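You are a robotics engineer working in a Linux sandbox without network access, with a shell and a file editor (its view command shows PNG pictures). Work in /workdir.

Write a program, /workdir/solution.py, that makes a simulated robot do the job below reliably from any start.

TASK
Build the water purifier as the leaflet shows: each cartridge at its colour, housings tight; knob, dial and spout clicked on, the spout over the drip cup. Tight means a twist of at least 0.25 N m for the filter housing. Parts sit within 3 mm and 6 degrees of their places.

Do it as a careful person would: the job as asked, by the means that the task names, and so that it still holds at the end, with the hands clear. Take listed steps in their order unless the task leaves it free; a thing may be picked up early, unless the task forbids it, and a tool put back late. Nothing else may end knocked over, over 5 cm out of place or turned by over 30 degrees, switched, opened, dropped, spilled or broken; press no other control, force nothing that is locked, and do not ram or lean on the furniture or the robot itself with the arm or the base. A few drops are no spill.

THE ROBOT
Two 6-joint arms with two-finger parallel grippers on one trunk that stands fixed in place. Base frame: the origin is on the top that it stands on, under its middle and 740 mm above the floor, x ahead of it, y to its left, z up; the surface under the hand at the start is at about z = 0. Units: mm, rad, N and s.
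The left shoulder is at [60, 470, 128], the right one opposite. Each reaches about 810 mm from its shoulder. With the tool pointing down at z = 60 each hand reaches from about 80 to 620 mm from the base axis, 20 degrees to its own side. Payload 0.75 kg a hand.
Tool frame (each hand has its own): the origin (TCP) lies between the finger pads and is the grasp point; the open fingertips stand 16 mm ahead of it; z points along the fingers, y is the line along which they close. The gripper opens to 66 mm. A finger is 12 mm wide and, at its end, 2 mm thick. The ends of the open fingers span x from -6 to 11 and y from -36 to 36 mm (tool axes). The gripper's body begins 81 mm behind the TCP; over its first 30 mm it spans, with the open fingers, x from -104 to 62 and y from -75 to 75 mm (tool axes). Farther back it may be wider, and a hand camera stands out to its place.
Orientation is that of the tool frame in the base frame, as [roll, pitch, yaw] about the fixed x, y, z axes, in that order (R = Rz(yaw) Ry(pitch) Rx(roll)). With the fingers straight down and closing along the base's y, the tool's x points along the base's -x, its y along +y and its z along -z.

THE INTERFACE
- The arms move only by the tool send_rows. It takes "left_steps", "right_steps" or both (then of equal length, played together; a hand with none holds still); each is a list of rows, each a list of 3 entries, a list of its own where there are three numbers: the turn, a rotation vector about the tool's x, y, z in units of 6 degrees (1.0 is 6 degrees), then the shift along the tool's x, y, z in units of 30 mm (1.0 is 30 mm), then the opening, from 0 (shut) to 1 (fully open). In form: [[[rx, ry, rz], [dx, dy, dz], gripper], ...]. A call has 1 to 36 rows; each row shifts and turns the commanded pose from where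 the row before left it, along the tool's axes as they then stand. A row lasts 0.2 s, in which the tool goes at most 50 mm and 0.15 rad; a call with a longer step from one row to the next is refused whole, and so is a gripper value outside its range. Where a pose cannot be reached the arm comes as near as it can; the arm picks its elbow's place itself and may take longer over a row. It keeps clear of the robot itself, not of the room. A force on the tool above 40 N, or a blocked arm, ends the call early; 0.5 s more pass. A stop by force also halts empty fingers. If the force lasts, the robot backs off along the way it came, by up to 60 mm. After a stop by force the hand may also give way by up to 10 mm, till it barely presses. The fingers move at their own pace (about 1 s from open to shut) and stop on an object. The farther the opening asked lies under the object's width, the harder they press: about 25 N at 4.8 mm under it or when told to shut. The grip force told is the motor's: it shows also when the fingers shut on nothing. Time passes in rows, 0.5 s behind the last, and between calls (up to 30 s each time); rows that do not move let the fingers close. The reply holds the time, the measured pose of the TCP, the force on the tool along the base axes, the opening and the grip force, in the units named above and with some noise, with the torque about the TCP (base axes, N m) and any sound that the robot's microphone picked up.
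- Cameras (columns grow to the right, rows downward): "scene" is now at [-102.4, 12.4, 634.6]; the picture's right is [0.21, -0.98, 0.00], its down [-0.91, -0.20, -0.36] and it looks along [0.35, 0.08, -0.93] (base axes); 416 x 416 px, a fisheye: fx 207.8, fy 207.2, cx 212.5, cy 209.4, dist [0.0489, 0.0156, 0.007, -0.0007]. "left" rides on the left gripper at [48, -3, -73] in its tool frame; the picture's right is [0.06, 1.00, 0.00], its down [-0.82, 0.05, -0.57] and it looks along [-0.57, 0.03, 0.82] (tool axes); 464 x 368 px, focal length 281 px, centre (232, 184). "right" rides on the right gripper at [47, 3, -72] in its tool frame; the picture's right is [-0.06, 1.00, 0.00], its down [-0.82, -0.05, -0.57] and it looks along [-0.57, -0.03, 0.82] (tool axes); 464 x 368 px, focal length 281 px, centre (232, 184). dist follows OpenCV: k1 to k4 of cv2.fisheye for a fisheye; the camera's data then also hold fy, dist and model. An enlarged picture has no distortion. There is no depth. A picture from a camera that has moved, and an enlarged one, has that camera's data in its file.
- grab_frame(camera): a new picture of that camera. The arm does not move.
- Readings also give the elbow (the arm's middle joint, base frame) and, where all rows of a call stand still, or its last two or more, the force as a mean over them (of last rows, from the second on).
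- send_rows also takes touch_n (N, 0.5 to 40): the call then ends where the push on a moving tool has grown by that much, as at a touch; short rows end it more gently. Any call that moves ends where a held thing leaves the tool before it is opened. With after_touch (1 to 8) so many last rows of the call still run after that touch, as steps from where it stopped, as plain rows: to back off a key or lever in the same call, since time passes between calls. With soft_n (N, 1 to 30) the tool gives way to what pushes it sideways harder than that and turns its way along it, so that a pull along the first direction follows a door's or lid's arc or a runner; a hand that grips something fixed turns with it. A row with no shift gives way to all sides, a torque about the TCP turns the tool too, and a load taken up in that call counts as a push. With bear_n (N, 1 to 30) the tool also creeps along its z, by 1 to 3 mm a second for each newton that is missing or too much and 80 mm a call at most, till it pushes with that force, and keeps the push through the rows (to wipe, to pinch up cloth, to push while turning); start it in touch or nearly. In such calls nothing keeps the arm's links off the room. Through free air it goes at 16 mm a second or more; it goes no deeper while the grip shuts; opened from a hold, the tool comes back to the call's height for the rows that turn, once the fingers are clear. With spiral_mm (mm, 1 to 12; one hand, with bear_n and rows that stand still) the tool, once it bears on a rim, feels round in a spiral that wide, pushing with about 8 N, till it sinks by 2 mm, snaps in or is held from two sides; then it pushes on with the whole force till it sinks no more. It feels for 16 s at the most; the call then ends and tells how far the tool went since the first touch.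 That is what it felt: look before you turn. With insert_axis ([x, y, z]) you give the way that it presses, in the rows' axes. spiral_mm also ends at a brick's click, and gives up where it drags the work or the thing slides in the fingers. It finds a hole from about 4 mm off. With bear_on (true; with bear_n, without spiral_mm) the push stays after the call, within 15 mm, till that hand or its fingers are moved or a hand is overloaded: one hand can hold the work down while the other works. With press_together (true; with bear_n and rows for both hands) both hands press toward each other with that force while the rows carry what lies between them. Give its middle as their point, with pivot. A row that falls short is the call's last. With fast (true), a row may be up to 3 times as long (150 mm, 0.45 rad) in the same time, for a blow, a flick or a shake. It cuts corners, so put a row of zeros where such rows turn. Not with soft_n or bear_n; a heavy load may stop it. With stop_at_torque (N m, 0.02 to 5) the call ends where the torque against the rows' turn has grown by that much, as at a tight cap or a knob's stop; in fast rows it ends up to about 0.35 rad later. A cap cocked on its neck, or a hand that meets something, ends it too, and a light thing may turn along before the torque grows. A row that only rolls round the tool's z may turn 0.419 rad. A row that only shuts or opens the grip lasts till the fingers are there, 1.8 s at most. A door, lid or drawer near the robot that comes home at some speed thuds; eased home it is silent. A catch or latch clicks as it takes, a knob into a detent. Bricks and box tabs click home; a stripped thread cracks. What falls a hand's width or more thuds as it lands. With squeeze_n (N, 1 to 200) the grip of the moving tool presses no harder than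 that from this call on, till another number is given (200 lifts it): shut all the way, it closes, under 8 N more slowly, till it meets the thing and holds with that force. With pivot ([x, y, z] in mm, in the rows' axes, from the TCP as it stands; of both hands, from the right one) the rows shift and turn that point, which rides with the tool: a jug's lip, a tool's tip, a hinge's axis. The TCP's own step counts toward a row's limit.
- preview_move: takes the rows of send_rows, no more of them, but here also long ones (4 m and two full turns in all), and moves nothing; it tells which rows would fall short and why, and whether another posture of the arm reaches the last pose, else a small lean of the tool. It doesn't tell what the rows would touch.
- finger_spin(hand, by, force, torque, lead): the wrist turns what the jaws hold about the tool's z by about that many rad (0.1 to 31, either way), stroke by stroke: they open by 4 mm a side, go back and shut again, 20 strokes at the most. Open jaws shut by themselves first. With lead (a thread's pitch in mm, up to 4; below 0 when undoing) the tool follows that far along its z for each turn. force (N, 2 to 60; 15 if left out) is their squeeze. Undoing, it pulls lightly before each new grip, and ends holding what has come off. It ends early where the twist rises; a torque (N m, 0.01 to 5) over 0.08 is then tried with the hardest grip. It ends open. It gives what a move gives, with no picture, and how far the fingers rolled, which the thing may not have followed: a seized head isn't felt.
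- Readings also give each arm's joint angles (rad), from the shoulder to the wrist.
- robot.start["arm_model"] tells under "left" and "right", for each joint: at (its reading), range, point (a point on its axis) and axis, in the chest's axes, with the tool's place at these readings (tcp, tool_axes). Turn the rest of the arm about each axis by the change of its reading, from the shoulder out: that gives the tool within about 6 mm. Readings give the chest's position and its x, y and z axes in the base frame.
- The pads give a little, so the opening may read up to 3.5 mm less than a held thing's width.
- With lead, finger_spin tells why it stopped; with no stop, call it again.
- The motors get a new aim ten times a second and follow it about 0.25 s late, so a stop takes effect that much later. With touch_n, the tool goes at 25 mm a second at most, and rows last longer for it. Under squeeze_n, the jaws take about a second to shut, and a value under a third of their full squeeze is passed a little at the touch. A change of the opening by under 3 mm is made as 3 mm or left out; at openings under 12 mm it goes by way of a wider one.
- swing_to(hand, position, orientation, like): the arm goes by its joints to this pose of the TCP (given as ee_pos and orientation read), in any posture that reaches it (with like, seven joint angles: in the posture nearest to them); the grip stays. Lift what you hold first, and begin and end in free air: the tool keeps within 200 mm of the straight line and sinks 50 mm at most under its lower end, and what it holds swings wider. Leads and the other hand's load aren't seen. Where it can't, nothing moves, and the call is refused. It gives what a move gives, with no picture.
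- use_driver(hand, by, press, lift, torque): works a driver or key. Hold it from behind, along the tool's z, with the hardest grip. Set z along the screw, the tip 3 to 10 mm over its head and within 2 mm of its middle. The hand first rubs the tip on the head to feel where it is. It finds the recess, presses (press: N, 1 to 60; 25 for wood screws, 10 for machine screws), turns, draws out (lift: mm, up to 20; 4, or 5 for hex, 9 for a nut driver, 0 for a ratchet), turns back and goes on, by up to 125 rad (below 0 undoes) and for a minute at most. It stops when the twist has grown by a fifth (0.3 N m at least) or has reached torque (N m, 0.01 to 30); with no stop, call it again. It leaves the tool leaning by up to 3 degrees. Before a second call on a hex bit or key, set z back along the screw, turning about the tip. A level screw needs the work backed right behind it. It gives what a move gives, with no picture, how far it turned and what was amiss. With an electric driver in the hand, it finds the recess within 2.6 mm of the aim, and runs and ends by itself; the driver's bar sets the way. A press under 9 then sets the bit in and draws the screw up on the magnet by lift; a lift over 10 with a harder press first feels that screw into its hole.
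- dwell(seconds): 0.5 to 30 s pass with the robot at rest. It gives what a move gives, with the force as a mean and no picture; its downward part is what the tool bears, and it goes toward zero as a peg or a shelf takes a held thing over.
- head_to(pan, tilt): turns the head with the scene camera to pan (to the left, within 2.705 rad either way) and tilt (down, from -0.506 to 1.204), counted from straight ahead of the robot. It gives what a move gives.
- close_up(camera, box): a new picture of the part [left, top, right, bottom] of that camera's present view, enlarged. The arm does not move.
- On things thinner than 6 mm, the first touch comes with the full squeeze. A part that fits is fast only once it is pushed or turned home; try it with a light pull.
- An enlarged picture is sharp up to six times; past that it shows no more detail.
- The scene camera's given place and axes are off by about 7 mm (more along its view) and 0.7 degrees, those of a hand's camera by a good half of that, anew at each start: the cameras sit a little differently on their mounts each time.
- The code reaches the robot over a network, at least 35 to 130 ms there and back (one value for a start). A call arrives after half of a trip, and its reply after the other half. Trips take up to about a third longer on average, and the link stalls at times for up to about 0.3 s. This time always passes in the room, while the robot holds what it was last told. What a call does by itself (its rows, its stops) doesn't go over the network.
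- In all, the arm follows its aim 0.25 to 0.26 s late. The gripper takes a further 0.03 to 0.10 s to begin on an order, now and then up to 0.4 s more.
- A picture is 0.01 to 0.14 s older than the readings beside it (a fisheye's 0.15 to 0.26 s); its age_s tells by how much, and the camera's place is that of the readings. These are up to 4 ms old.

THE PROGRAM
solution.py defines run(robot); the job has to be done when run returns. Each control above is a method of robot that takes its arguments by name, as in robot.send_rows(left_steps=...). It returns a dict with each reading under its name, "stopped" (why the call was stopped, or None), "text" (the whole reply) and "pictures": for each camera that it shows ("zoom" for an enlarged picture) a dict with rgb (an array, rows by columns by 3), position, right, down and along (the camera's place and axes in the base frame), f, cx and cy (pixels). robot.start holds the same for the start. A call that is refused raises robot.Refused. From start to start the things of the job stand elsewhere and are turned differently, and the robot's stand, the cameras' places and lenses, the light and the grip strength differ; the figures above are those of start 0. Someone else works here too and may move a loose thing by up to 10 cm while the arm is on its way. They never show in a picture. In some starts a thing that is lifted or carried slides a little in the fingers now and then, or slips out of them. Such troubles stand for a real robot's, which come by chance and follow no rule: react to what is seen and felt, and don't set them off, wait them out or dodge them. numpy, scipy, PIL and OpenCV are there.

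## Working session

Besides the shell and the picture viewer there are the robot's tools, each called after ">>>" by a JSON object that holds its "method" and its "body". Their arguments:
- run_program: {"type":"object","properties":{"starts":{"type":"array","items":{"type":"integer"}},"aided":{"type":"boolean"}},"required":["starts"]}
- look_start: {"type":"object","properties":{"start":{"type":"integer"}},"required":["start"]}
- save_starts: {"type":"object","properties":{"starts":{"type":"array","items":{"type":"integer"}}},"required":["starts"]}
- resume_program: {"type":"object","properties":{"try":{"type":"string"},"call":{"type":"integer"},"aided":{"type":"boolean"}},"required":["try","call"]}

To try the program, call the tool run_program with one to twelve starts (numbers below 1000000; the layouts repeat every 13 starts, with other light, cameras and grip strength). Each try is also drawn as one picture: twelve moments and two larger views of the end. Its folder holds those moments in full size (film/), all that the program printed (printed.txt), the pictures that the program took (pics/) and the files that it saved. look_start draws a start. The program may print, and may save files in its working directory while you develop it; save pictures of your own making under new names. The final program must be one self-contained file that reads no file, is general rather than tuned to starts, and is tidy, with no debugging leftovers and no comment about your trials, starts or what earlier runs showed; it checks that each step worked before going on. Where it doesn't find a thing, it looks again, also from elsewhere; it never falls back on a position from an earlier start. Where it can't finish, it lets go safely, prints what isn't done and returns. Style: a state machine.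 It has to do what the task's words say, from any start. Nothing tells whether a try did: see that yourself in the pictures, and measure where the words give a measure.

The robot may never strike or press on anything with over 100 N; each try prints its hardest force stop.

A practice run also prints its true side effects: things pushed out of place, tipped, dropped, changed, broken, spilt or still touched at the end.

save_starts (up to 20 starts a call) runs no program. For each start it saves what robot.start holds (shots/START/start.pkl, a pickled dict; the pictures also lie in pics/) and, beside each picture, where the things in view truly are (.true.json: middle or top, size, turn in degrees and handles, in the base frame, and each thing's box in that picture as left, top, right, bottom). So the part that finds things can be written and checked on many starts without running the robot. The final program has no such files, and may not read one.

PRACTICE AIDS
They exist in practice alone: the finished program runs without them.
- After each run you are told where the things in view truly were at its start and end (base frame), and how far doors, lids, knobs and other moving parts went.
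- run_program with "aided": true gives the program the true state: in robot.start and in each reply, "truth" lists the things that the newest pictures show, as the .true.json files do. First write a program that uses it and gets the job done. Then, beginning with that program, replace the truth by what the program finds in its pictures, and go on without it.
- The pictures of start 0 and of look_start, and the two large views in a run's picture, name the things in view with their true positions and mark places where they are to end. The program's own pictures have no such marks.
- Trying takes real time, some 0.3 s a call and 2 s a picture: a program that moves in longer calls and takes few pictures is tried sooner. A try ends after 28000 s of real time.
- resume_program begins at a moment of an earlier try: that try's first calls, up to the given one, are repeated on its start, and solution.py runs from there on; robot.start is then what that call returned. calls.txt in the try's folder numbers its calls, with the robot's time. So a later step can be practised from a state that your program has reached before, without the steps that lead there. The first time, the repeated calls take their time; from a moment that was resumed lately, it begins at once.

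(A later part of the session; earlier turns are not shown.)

View /tmp/a.png

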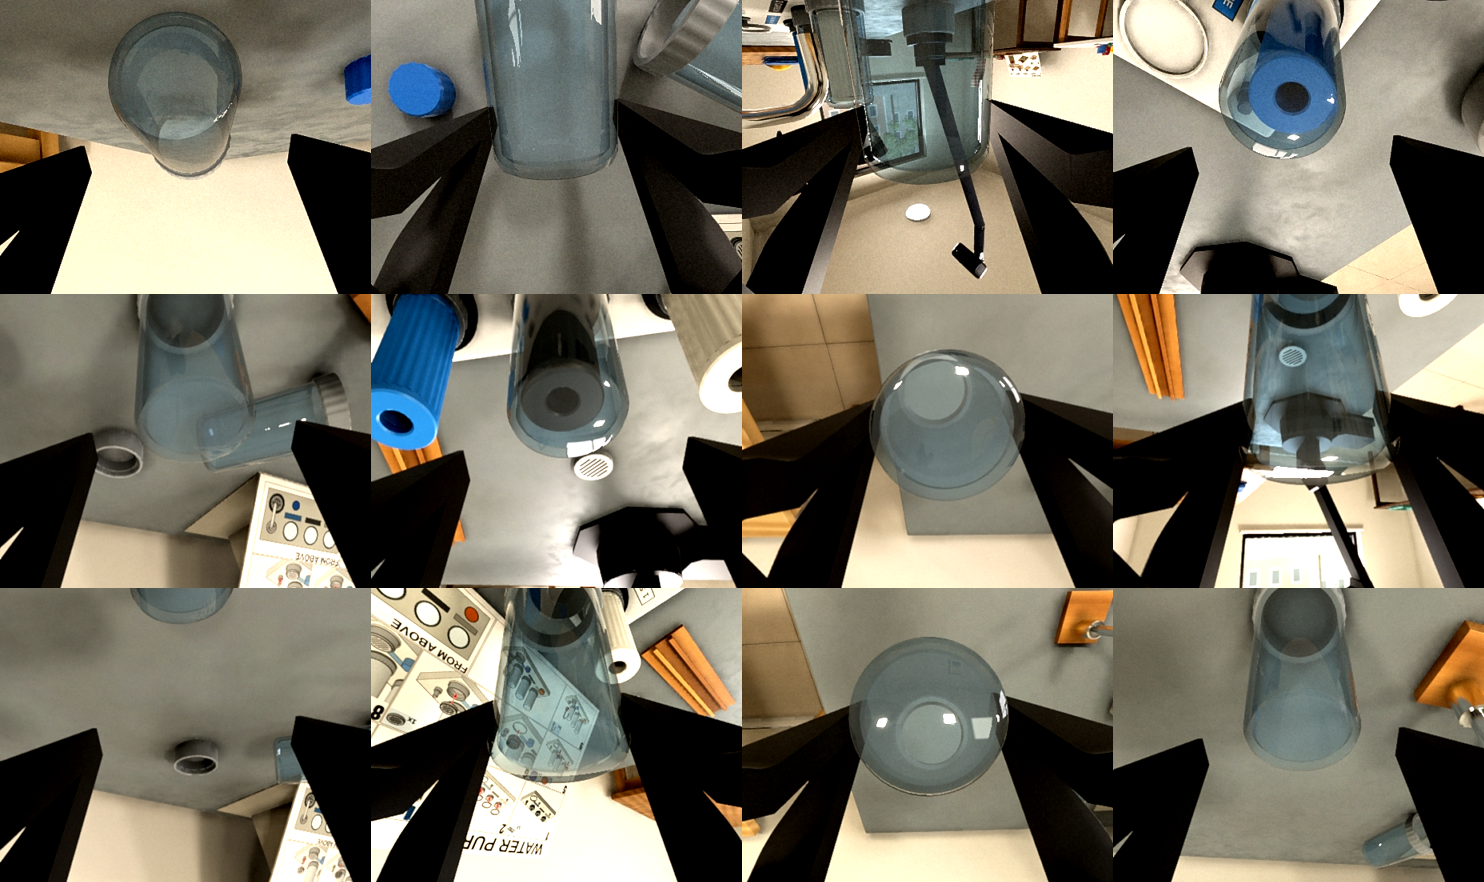

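```bash
cd /workdir; wc -l dev/src/*.py; ls dev
```

```text
   156 dev/src/10_geometry.py
   353 dev/src/20_shapes.py
   214 dev/src/30_vision.py
   295 dev/src/40_arm.py
   156 dev/src/50_planning.py
   196 dev/src/55_bench.py
   169 dev/src/60_survey.py
   161 dev/src/65_scan.py
   526 dev/src/80_job.py
  2226 total
a1.py
a2.py
a3.py
a4.py
a5.py
a6.py
a7.py
armfit.py
ba.py
ba2.py
build.py
c1.py
cal2.py
cal3.py
d1.py
d2.py
dbg.py
e1.py
e2.py
e3.py
e4.py
e_path.py
ed.py
fing.py
fing2.py
fing3.py
grip_view.py
h1.py
k1.py
k2.py
k3.py
ld.py
lib.py
mont.py
ortho.py
p1.py
p2.py
p3.py
p4.py
play.py
r1.py
r2.py
r3.py
r4.py
r5.py
r6.py
r7.py
reach.py
refine.py
sag.py
sp1.py
src
src_v1
src_v2
t1.py
t2.py
t3.py
t4.py
t_cal.py
t_spy.py
undef.py
v1.py
v2.py
wv.py
x_base.py
```

```bash
cd /workdir/dev/src; cat 10_geometry.py 20_shapes.py
```

```text
"""Builds the three-stage water purifier of the leaflet.

The program finds the parts with the head camera, calibrates both arms on the
purifier's base, and then runs a state machine over the leaflet's steps. Each
part is looked at again by the hand before it is taken, measured in the
fingers, brought over its place, felt home and checked.

Units are mm, rad and N. A pose is a 4 x 4 matrix in the robot's base frame.
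"""
from contextlib import suppress
from dataclasses import dataclass, field
from functools import cache

import cv2
import numpy as np
from scipy.optimize import least_squares
from scipy.spatial.transform import Rotation
from scipy.stats import theilslopes

# ---------------------------------------------------------------- geometry

X_AXIS, Y_AXIS, UP = np.eye(3)
DEG = np.pi / 180


def unit(v):
    return v / np.maximum(np.linalg.norm(v, axis=-1, keepdims=True), 1e-9)


def wrap(angle):
    return (angle + np.pi) % (2 * np.pi) - np.pi


def angle_between(a, b):
    return np.arccos(np.clip(np.sum(unit(a) * unit(b), axis=-1), -1, 1))


def turn(axis, angle):
    """Rotation matrices about coordinate axis 0, 1 or 2."""
    angle = np.asarray(angle, float)
    i, j = (axis + 1) % 3, (axis + 2) % 3
    m = np.zeros(angle.shape + (3, 3))
    m[..., axis, axis] = 1
    m[..., i, i] = m[..., j, j] = np.cos(angle)
    m[..., j, i] = np.sin(angle)
    m[..., i, j] = -m[..., j, i]
    return m


def rotation(vector):
    return Rotation.from_rotvec(vector).as_matrix()


def rotation_vector(matrix):
    return Rotation.from_matrix(matrix).as_rotvec()


def swing(a, b):
    """The smallest rotation that takes direction a to direction b."""
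    return rotation(unit(np.cross(a, b)) * angle_between(a, b))


def pose_of(axes=np.eye(3), place=(0, 0, 0)):
    axes, place = np.asarray(axes, float), np.asarray(place, float)
    pose = np.zeros(np.broadcast_shapes(axes.shape[:-2], place.shape[:-1]) + (4, 4))
    pose[..., :3, :3], pose[..., :3, 3], pose[..., 3, 3] = axes, place, 1
    return pose


def inverse(pose):
    axes = np.swapaxes(pose[..., :3, :3], -1, -2)
    return pose_of(axes, -(axes @ pose[..., :3, 3:])[..., 0])


def carry(pose, points):
    """Points of a pose's own frame in the outer frame."""
    return np.asarray(points, float) @ pose[:3, :3].T + pose[:3, 3]


def shifted(pose, by):
    return pose_of(pose[..., :3, :3], pose[..., :3, 3] + by)


def nudged(pose, step):
    """The pose turned about its own origin by step[:3] and shifted by step[3:], in outer axes."""
    step = np.asarray(step, float)
    return pose_of(rotation(step[..., :3]) @ pose[:3, :3], pose[:3, 3] + step[..., 3:])


def step_between(a, b):
    """The step that nudges pose a onto pose b."""
    return np.r_[rotation_vector(b[:3, :3] @ a[:3, :3].T), b[:3, 3] - a[:3, 3]]


def heading(pose):
    return np.arctan2(pose[1, 0], pose[0, 0])


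def grid(*axes):
    return np.stack(np.meshgrid(*axes, indexing="ij"), -1).reshape(-1, len(axes))


def span(half, step):
    count = int(half / step)
    return np.arange(-count, count + 1) * step


@dataclass
class Solid:
    """A cylinder (radius, half height) or a box (three half sizes) about a pose."""
    pose: np.ndarray
    half: tuple

    def placed(self, pose):
        return Solid(pose @ self.pose, self.half)

    def distance(self, points):
        p = np.abs((points - self.pose[:3, 3]) @ self.pose[:3, :3])
        if len(self.half) == 2:
            p = np.stack([np.hypot(p[..., 0], p[..., 1]), p[..., 2]], -1)
        d = p - self.half
        return np.linalg.norm(np.maximum(d, 0), axis=-1) + np.minimum(d.max(-1), 0)

    def hides(self, points, eye, margin):
        """Whether the lines of sight from the eye to the points pass through the solid."""
        back = inverse(self.pose)
        p = carry(back, points)
        d = carry(back, eye) - p
        d[np.abs(d) < 1e-9] = 1e-9
        half = np.add(self.half, margin)
        flat = slice(2, 3) if len(half) == 2 else slice(0, 3)
        limit = half[-1:] if len(half) == 2 else half
        a, b = (-limit - p[:, flat]) / d[:, flat], (limit - p[:, flat]) / d[:, flat]
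        enter, leave = np.minimum(a, b).max(1), np.maximum(a, b).min(1)
        if len(half) == 2:
            dd = (d[:, :2] ** 2).sum(1)
            middle = -(p[:, :2] * d[:, :2]).sum(1) / dd
            chord = middle ** 2 - ((p[:, :2] ** 2).sum(1) - half[0] ** 2) / dd
            root = np.sqrt(np.maximum(chord, 0))
            enter, leave = np.maximum(enter, middle - root), np.minimum(leave, middle + root)
        return (np.maximum(enter, 0) < leave) & (leave < 1)


def cylinder(radius, low, high, at=(0, 0)):
    return Solid(pose_of(place=(*at, (low + high) / 2)), (radius, (high - low) / 2))


def box(low, high):
    return Solid(pose_of(place=np.add(low, high) / 2), tuple(np.subtract(high, low) / 2))


def rod(start, end, radius):
    along = np.subtract(end, start)
    return Solid(pose_of(swing(UP, along), np.add(start, end) / 2), (radius, np.linalg.norm(along) / 2))


# ------------------------------------------------------------------ shapes
# A shape tells the edges that an eye sees of it, as rows of
# (x, y, z, direction along the edge, direction out of the edge's dark side, weight, kind).

ANY_EDGE, DARK_INSIDE, DARK_LINE = 0, 1, 2


def edge_rows(points, along, out=0.0, weight=1.0, kind=ANY_EDGE):
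    rows = np.zeros((len(points), 11))
    rows[:, :3], rows[:, 3:6], rows[:, 6:9], rows[:, 9], rows[:, 10] = points, along, out, weight, kind
    return rows


def line_edge(start, end, pitch, **looks):
    along = np.subtract(end, start)
    count = max(2, int(np.linalg.norm(along) / pitch))
    share = (np.arange(count)[:, None] + 0.5) / count
    return edge_rows(np.add(start, share * along), unit(along), **looks)


def sides(half):
    """Of a rectangle's sides: the outward and the lengthwise direction, the distance and the half length."""
    return [(sign * out, along, reach, length) for sign in (-1, 1)
            for out, along, reach, length in ((X_AXIS, Y_AXIS, *half), (Y_AXIS, X_AXIS, *half[::-1]))]


class Lathe:
    """A turned shape. Its profile (radius, height, how plainly that corner shows) runs
    outward along the bottom, up the outside and inward over the top. Its colour is
    sampled on a cylinder within it (radius, lowest and highest point)."""
    round = True

    def __init__(self, profile, kind=ANY_EDGE, pitch=2.5, within=(0, 0, 0)):
        self.profile = np.array(profile, float)
        self.kind, self.pitch = kind, pitch
        corners = self.profile[:, :2]
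        self.radius, self.height = corners.max(0)
        self.centre, self.size = UP * self.height / 2, np.hypot(2 * self.radius, self.height)
        run = np.roll(corners, -1, 0) - corners
        self.normals = unit(np.stack([run[:, 1], -run[:, 0]], 1))
        self.solids = self.blinds = [cylinder(self.radius, 0, self.height)]
        bore = corners[:, 0].min()
        if bore > self.height / 2:
            wall = carry(pose_of(place=self.centre), turn(2, np.arange(13) * 30 * DEG)[..., 0] * (bore + self.radius) / 2)
            self.blinds = [rod(a, b, np.hypot(self.radius - bore, self.height) / 2.4) for a, b in zip(wall, wall[1:])]
        angles = np.arange(34) * 2.4
        self.samples = np.c_[within[0] * np.cos(angles), within[0] * np.sin(angles), np.linspace(*within[1:], 34)]
        section = np.zeros((int(self.height * 8) + 16, int(self.radius * 8) + 16), np.uint8)
        cv2.fillPoly(section, [np.round(corners * 8 + (0, 8)).astype(np.int32)], 1)
        self.section = cv2.erode(section, np.ones((5, 5), np.uint8))

    def hidden(self, points, eye):
        steps = np.geomspace(0.7, 2 * self.radius + self.height, 28)[:, None, None]
        p = points + steps * unit(eye - points)
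        row = np.clip(p[..., 2] * 8 + 8.5, 0, self.section.shape[0] - 1).astype(int)
        column = np.clip(np.hypot(p[..., 0], p[..., 1]) * 8 + 0.5, 0, self.section.shape[1] - 1).astype(int)
        return self.section[row, column].any(0)

    def edges(self, eye):
        rows = []
        away, bearing = np.hypot(eye[0], eye[1]), np.arctan2(eye[1], eye[0])
        for i, (r, z, plain) in enumerate(self.profile):
            before, after = self.normals[i - 1], self.normals[i]
            if r > 0 and plain >= 0:
                a = np.linspace(0, 2 * np.pi, max(12, int(2 * np.pi * r / self.pitch)), endpoint=False)
                out = np.stack([np.cos(a), np.sin(a), 0 * a], 1)
                sight = np.stack([out @ eye - r, np.full(len(a), eye[2] - z)], 1)
                faces = (sight @ before > 0).astype(int) + (sight @ after > 0)
                convex = before[0] * after[1] - before[1] * after[0] > 0
                outline = (faces == 1) & convex
                weight = np.where(outline, 1.0, plain * (faces == 2))
                outer = outline & (r >= self.radius - 2)
                circle = edge_rows(r * out + z * UP, np.cross(UP, out), out, weight, self.kind * outer)
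                rows.append(circle[weight > 0])
            r2, z2 = self.profile[(i + 1) % len(self.profile), :2]
            if after[0] > 0.9 and z2 - z > self.pitch:
                reach = (r - after[1] * (eye[2] - z) / after[0]) / max(away, 1e-6)
                for side in (-1, 1) if abs(reach) < 1 else ():
                    a = bearing + side * np.arccos(reach)
                    out = np.array([np.cos(a), np.sin(a), 0])
                    rows.append(line_edge(r * out + z * UP, r2 * out + z2 * UP, self.pitch, out=out,
                                          kind=self.kind * (r >= self.radius - 2)))
        rows = np.concatenate(rows)
        return rows[~self.hidden(rows[:, :3], eye)]


class ClearLathe(Lathe):
    """A clear turned shape on an opaque nut, whose edges show through it."""

    def __init__(self, profile, nut, within):
        super().__init__(profile, within=within)
        self.nut = nut
        self.solids, self.blinds = [cylinder(self.profile[3, 0], 0, self.height)] + nut.solids, nut.blinds

    def edges(self, eye):
        rows = super().edges(eye)
        rows[rows[:, 2] >= self.height - 3, 9] *= 0.3
        return np.concatenate([rows[rows[:, 2] > self.nut.height + 1], self.nut.edges(eye)])


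DECK = 26.0
HEAD = Lathe([(0, 0, 0), (22.6, 0, 0), (23.5, 14.7, 0), (7.3, 14.7, 0), (7.3, 27.8, 0.2), (5.3, 30, 0.3), (0, 30, 0)],
             DARK_INSIDE)
POST = Lathe([(0, 0, 0), (9, 0, 0), (9, 2, 0), (4, 2, 0), (4, 11.8, 0.2), (0, 11.8, 0)], DARK_INSIDE, 1.5)
STUB = Lathe([(0, 0, 0), (8.7, 0, 0), (8.7, 10.3, 0.2), (6, 10.3, 0), (6, 25, 0.2), (0, 25, 0)], DARK_INSIDE, 1.5)
SEAT = Lathe([(27.7, 0, -1), (30, 0, -1), (30, 5, 0.3), (28, 5, 0.3)], pitch=5)


class PurifierBase:
    """The base: x runs along it toward the spout, y toward the heads, and z = 0 is the table."""
    round = False
    half = (162.0, 75.0)
    heads = [np.array([x, 35.0, DECK]) for x in (-115.0, -31.0, 53.0)]
    labels = [np.array([x, -8.0, DECK]) for x in (-115.0, -31.0, 53.0)]
    dial_post = np.array([-115.0, -43.0, DECK])
    knob_post = np.array([49.0, -43.0, DECK])
    stub = np.array([127.0, 35.0, DECK])
    seat = np.array([122.0, -34.0, DECK])

    def __init__(self):
        self.features = [(HEAD, at) for at in self.heads] + [
            (POST, self.dial_post), (POST, self.knob_post), (STUB, self.stub), (SEAT, self.seat)]
        self.bosses = [cylinder(23.4, DECK, DECK + 15, at[:2]) for at in self.heads]
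        self.bosses += [cylinder(7.3, DECK, DECK + 30, at[:2]) for at in self.heads]
        self.bosses += [cylinder(8, DECK, DECK + 25, self.stub[:2])]
        self.bosses += [cylinder(4.5, DECK, DECK + 12, at[:2]) for at in (self.dial_post, self.knob_post)]
        self.solids = [box((-162, -75, 0), (162, 75, DECK)), cylinder(30, 0, DECK + 5, self.seat[:2])] + self.bosses

    def edges(self, eye):
        rows = []
        for i, middle in enumerate(self.labels):
            half, kind = ((32.3, 7.35), DARK_LINE) if i == 0 else ((32.8, 7.85), DARK_INSIDE)
            for out, along, reach, length in sides(half):
                at = middle + out * reach
                rows.append(line_edge(at - along * (length - 1.5), at + along * (length - 1.5), 2.5,
                                      out=out, kind=kind))
        for out, along, reach, length in sides((160.7, 74.4)):
            if eye @ out < reach - 5:
                at = out * reach + UP * (DECK - 1.8)
                rows.append(line_edge(at - along * (length - 10), at + along * (length - 10), 7,
                                      out=-out, weight=0.3, kind=DARK_INSIDE))
        rows = np.concatenate(rows)
        for boss in self.bosses:
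            rows = rows[~boss.hides(rows[:, :3], eye, 1.0)]
        rows = [rows]
        for shape, at in self.features:
            rows.append(shape.edges(eye - at))
            rows[-1][:, :3] += at
        return np.concatenate(rows)


class Slab:
    """A square-edged block that lies on z = 0."""
    round = False

    def __init__(self, half_length, half_width, height, pitch=2.5):
        self.half, self.height, self.pitch = (half_length, half_width), height, pitch
        self.solids = [box((-half_length, -half_width, 0), (half_length, half_width, height))]
        self.centre, self.radius = UP * height / 2, half_width
        self.samples = grid(np.linspace(4 - half_length, half_length - 4, 9),
                            np.linspace(4 - half_width, half_width - 4, 4), [height])

    def edges(self, eye):
        rows = []
        for out, along, reach, length in sides(self.half):
            ends = [out * reach + sign * along * length for sign in (-1, 1)]
            facing = eye @ out > reach
            rows.append(line_edge(*(ends + UP * self.height), self.pitch, weight=0.5 if facing else 1.0))
            if facing:
                rows.append(line_edge(*ends, self.pitch, weight=0.5))
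        return np.concatenate(rows)


class SwanNeck:
    """The spout: a socket about z, and a tube that rises from it, arches along x and points down again."""
    round = False

    def __init__(self, socket, tube, top, reach, bends, mouth):
        self.socket, self.tube, self.reach = socket, tube, reach
        self.radius, self.height = reach / 2 + socket.radius, top + tube
        self.centre, self.size = np.array([reach / 2, 0, top / 2]), np.hypot(2 * self.radius, self.height)
        arc = np.linspace(0, np.pi / 2, 9)
        corner = np.stack([1 - np.cos(arc), 0 * arc, np.sin(arc) - 1], 1)
        line = np.vstack([(0, 0, socket.height), corner * bends[0] + (0, 0, top),
                          corner[::-1] * (-bends[1], 0, bends[1]) + (reach, 0, top), (reach, 0, mouth)])
        run = np.r_[0, np.cumsum(np.linalg.norm(np.diff(line, axis=0), axis=1))]
        self.middle = np.stack([np.interp(np.linspace(0, run[-1], 90), run, c) for c in line.T], 1)
        self.samples = np.vstack([socket.samples[::4], self.middle[::3]])
        self.solids = self.blinds = socket.solids + [
            rod(line[a], line[b], tube + 1) for a, b in ((0, 1), (1, 5), (5, 9), (9, 10), (10, 14), (14, 18), (18, 19))]

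    def edges(self, eye):
        along = unit(np.gradient(self.middle, axis=0))
        out = np.cross(along, unit(eye - self.middle))
        plain = np.linalg.norm(out, axis=1) > 0.3
        rows = [edge_rows(self.middle + side * self.tube * unit(out), along)[plain] for side in (-1, 1)]
        rows = np.concatenate(rows + [self.socket.edges(eye)])
        sight = unit(eye - rows[:, :3])[:, None]
        gap = self.middle - rows[:, None, :3]
        ahead = (gap * sight).sum(-1)
        behind_tube = (ahead > 2) & ((gap ** 2).sum(-1) - ahead ** 2 < (self.tube - 0.6) ** 2)
        return rows[~behind_tube.any(1)]


class About:
    """A shape whose frame is shifted to another of its points."""
    round = False

    def __init__(self, shape, point):
        self.shape, self.point = shape, point

    def edges(self, eye):
        rows = self.shape.edges(eye + self.point)
        rows[:, :3] -= self.point
        return rows


class Fingers:
    """Both fingers at an opening, in the tool's frame."""
    round = False
    tip_near, tip_far = np.array([8.4, 0.25, 16.0]), np.array([-2.05, 0.2, 16.0])
    outer_near, inner_far = np.array([13.4, 12.5, -10.0]), np.array([-15.2, 3.9, -20.0])

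    def __init__(self, opening):
        self.opening = opening

    def corners(self, points, side):
        return (np.array(points, float) + Y_AXIS * self.opening / 2) * (1, side, 1)

    def edges(self, eye):
        rows = []
        for side in (-1, 1):
            a, b, c, d = self.corners([self.outer_near, self.tip_near, self.tip_far, self.inner_far], side)
            inward = -side * Y_AXIS
            rows += [line_edge(a, b + 0.1 * (a - b), 1.0, out=X_AXIS, kind=DARK_INSIDE),
                     line_edge(b + 0.1 * (c - b), c + 0.1 * (b - c), 0.7, out=inward, kind=DARK_INSIDE),
                     line_edge(c + 0.05 * (d - c), d, 1.3, out=inward, kind=DARK_INSIDE)]
        return np.concatenate(rows)

    def hulls(self):
        root = [(24, 2, -42), (24, 23, -42), (-24, 2, -42), (-24, 23, -42), (26, 3, -52), (26, 24, -52),
                (-26, 3, -52), (-26, 24, -52)]
        tip = [self.tip_near, self.tip_far, self.tip_near + 1.5 * Y_AXIS, self.outer_near, self.inner_far]
        carrier = [(27 * np.cos(a), y, 27 * np.sin(a) - 50) for a in np.arange(-1, 5) * 35 * DEG for y in (11, 50)]
        return [self.corners(points, side) for points in (root + tip, carrier) for side in (-1, 1)]


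RING = Lathe([(24.8, 0, 0), (28.7, 0, 0), (29.5, 0.8, 0), (29.5, 4.2, 0), (28.7, 5, 0), (24.8, 5, 0), (24, 4.2, 0),
              (24, 0.8, 0)], DARK_INSIDE, within=(26.8, 2.5, 2.5))
CARTRIDGE = Lathe([(7.6, 0, 0.5), (19.3, 0, 0), (19.9, 1, 0), (19.8, 94.7, 0.7), (7.6, 94.7, 1)], within=(15, 4, 91))
NUT = Lathe([(24.1, 0, 0.7), (29.5, 0, 0.7), (29.5, 14.2, 0.7), (24.1, 14.2, 1)])
HOUSING = ClearLathe([(24.1, 0, 0), (29.5, 0, 0), (29.5, 14.2, 0), (27.2, 14.2, 0), (26.8, 110, 0.2), (25, 113, 0),
                      (0, 113, 0), (0, 110, 0), (24.1, 110, -1)], NUT, within=(20, 35, 106))
DIAL = Lathe([(0, 0, 0), (19.7, 0, 0), (19.7, 12.4, 0.3), (18.5, 14, 0.3), (0, 14, 0)], pitch=2, within=(16, 4, 12))
KNOB = Lathe([(0, 0, 0), (14.6, 0, 0), (14.6, 18.3, 0.3), (13.5, 20, 0.3), (0, 20, 0)], pitch=1.7, within=(11, 4, 17))
CUP = Lathe([(0, 0, 0), (26, 0, 0), (27, 1, 0), (27, 22, 1), (24.1, 22, 1), (24.1, 17, 0.3), (20.9, 17, 0.5),
             (20.9, 5, 0.3), (0, 5, 0)], within=(21, 3, 14))
GRILLE = Lathe([(0, 0, 0), (22, 0, 0), (23.5, 1.5, 0), (23.5, 9, 0.7), (0, 9, 0)], within=(20.5, 7, 9))
COLLAR = Lathe([(9.5, 0, 0), (18, 0, 0), (18, 8, 0.5), (16, 10, 0.5), (9.5, 10, 1)], pitch=1.7, within=(13.5, 8, 10))
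SOCKET = Lathe([(0, 0, 0), (11, 0, 0), (11, 29, 0.5), (10.4, 30.2, 0.5), (5, 30.2, -1), (0, 30.2, 0)], pitch=2,
               within=(7, 4, 27))
SPOUT = SwanNeck(SOCKET, tube=4.85, top=120.0, reach=68.0, bends=(37.0, 21.0), mouth=74.0)
RING_BOARD = Slab(125, 30.5, 7, pitch=5)
PEG_BLOCK = Slab(32, 28, 10)
SPOUT_ON_PEG = pose_of(turn(1, 3.5 * DEG), (-13.5, 0, 12))
PEG_TOP = 37.0
RIBS = 14.0  # the height at which the rings lie on their board
RING_BOARD.solids.append(box((-125, -16, 0), (125, 16, RIBS - 1)))
BASE = PurifierBase()


# ------------------------------------------------------------------- parts

@dataclass(frozen=True)
class Hold:
    """A way to take a part."""
    height: float      # over its foot, where the pads meet its axis
    past: float = 0.0  # how far the fingertips reach beyond that point
    cost: float = 0.0
    sides: int = 1     # from how many sides, evenly spread


@dataclass(frozen=True, eq=False)
class Kind:
    """A kind of part: how it is held and how it goes on."""
    shape: object
    width: float  # between the fingers
    holds: tuple
    rest: float   # height of its foot over the deck when it is home
    entry: float  # how far above that it first meets what it goes on
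    drop: float = 0.0  # how far over its rest it is let go
    wall: float = 0.0  # radius at which it is taken by its wall
    clicks: bool = False


SEAL = Kind(RING, 5.5, (Hold(1.5),), rest=0, entry=16, drop=14, wall=27)
FILTER = Kind(CARTRIDGE, 40, (Hold(80, 8), Hold(60, 8, 0.3)), rest=16, entry=14)
BOWL = Kind(HOUSING, 54, (Hold(95, 8), Hold(65, 8, 0.3)), rest=5, entry=106, drop=10)
MONTH_DIAL = Kind(DIAL, 39.5, (Hold(3),), rest=3, entry=9, clicks=True)
FLOW_KNOB = Kind(KNOB, 29.5, (Hold(6),), rest=3, entry=9, clicks=True)
DRIP_CUP = Kind(CUP, 54, (Hold(9),), rest=0, entry=5)
DRIP_GRILLE = Kind(GRILLE, 47, (Hold(4.5),), rest=16, entry=6)
SPOUT_COLLAR = Kind(COLLAR, 36, (Hold(2),), rest=0, entry=25)
SWAN_NECK = Kind(SPOUT, 10, (Hold(88, 13, 0, 2), Hold(52, 11, 0.4, 24), Hold(52, 5, 0.8, 24)), rest=10.3, entry=15,
                 clicks=True)

# Colours, as the ranges of lightness and of blueness against the table.
WHITE = (0.33, 2.0), (-0.25, 0.12)
PALE = (0.1, 2.0), (-0.2, 0.1)
GREY = (-0.9, -0.1), (-0.08, 0.12)
BLACK = (-4.0, -0.55), (-0.8, 0.25)
BLUE = (-0.8, 0.5), (0.6, 3.0)
CLEAR = (-0.45, 0.25), (0.08, 0.45)
ORANGE = (-0.8, 0.5), (-4.0, -1.25)
WOOD = (-0.9, 0.3), (-1.25, -0.45)
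CHROME = (-1.5, 2.0), (-0.45, -0.025)


@dataclass(eq=False)
class Part:
    name: str
    kind: Kind
    colour: tuple
    seat: np.ndarray         # where it belongs, in the frame of the purifier's base
    pose: np.ndarray = None  # where it is, if that is known
    home: bool = False       # whether it is on its seat
    done: bool = False       # whether it is also fast there
    tumbled: bool = False    # whether it may have fallen
    turned: float = 0.0      # how far it has been screwed on
    tries: int = 0

    @property
    def solids(self):
        return [solid.placed(self.pose) for solid in self.kind.shape.solids]

    @property
    def middle(self):
        return carry(self.pose, self.kind.shape.centre)


def leaflet_steps():
    """The parts in the leaflet's order."""
    steps = [(f"sealing ring {i + 1}", SEAL, BLACK, at) for i, at in enumerate(BASE.heads)]
    steps += [(f"{name} cartridge", FILTER, colour, at)
              for name, colour, at in zip(("sediment", "carbon", "membrane"), (WHITE, BLACK, BLUE), BASE.heads)]
    steps += [(f"filter housing {i + 1}", BOWL, CLEAR, BASE.heads[i]) for i in (1, 0, 2)]
    steps += [("month dial", MONTH_DIAL, ORANGE, BASE.dial_post), ("flow knob", FLOW_KNOB, BLUE, BASE.knob_post),
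              ("drip cup", DRIP_CUP, GREY, BASE.seat), ("drip grille", DRIP_GRILLE, PALE, BASE.seat),
              ("spout collar", SPOUT_COLLAR, CHROME, BASE.stub), ("spout", SWAN_NECK, CHROME, BASE.stub)]
    return [Part(name, kind, colour, pose_of(turn(2, -92 * DEG), at + UP * kind.rest))
            for name, kind, colour, at in steps]
```

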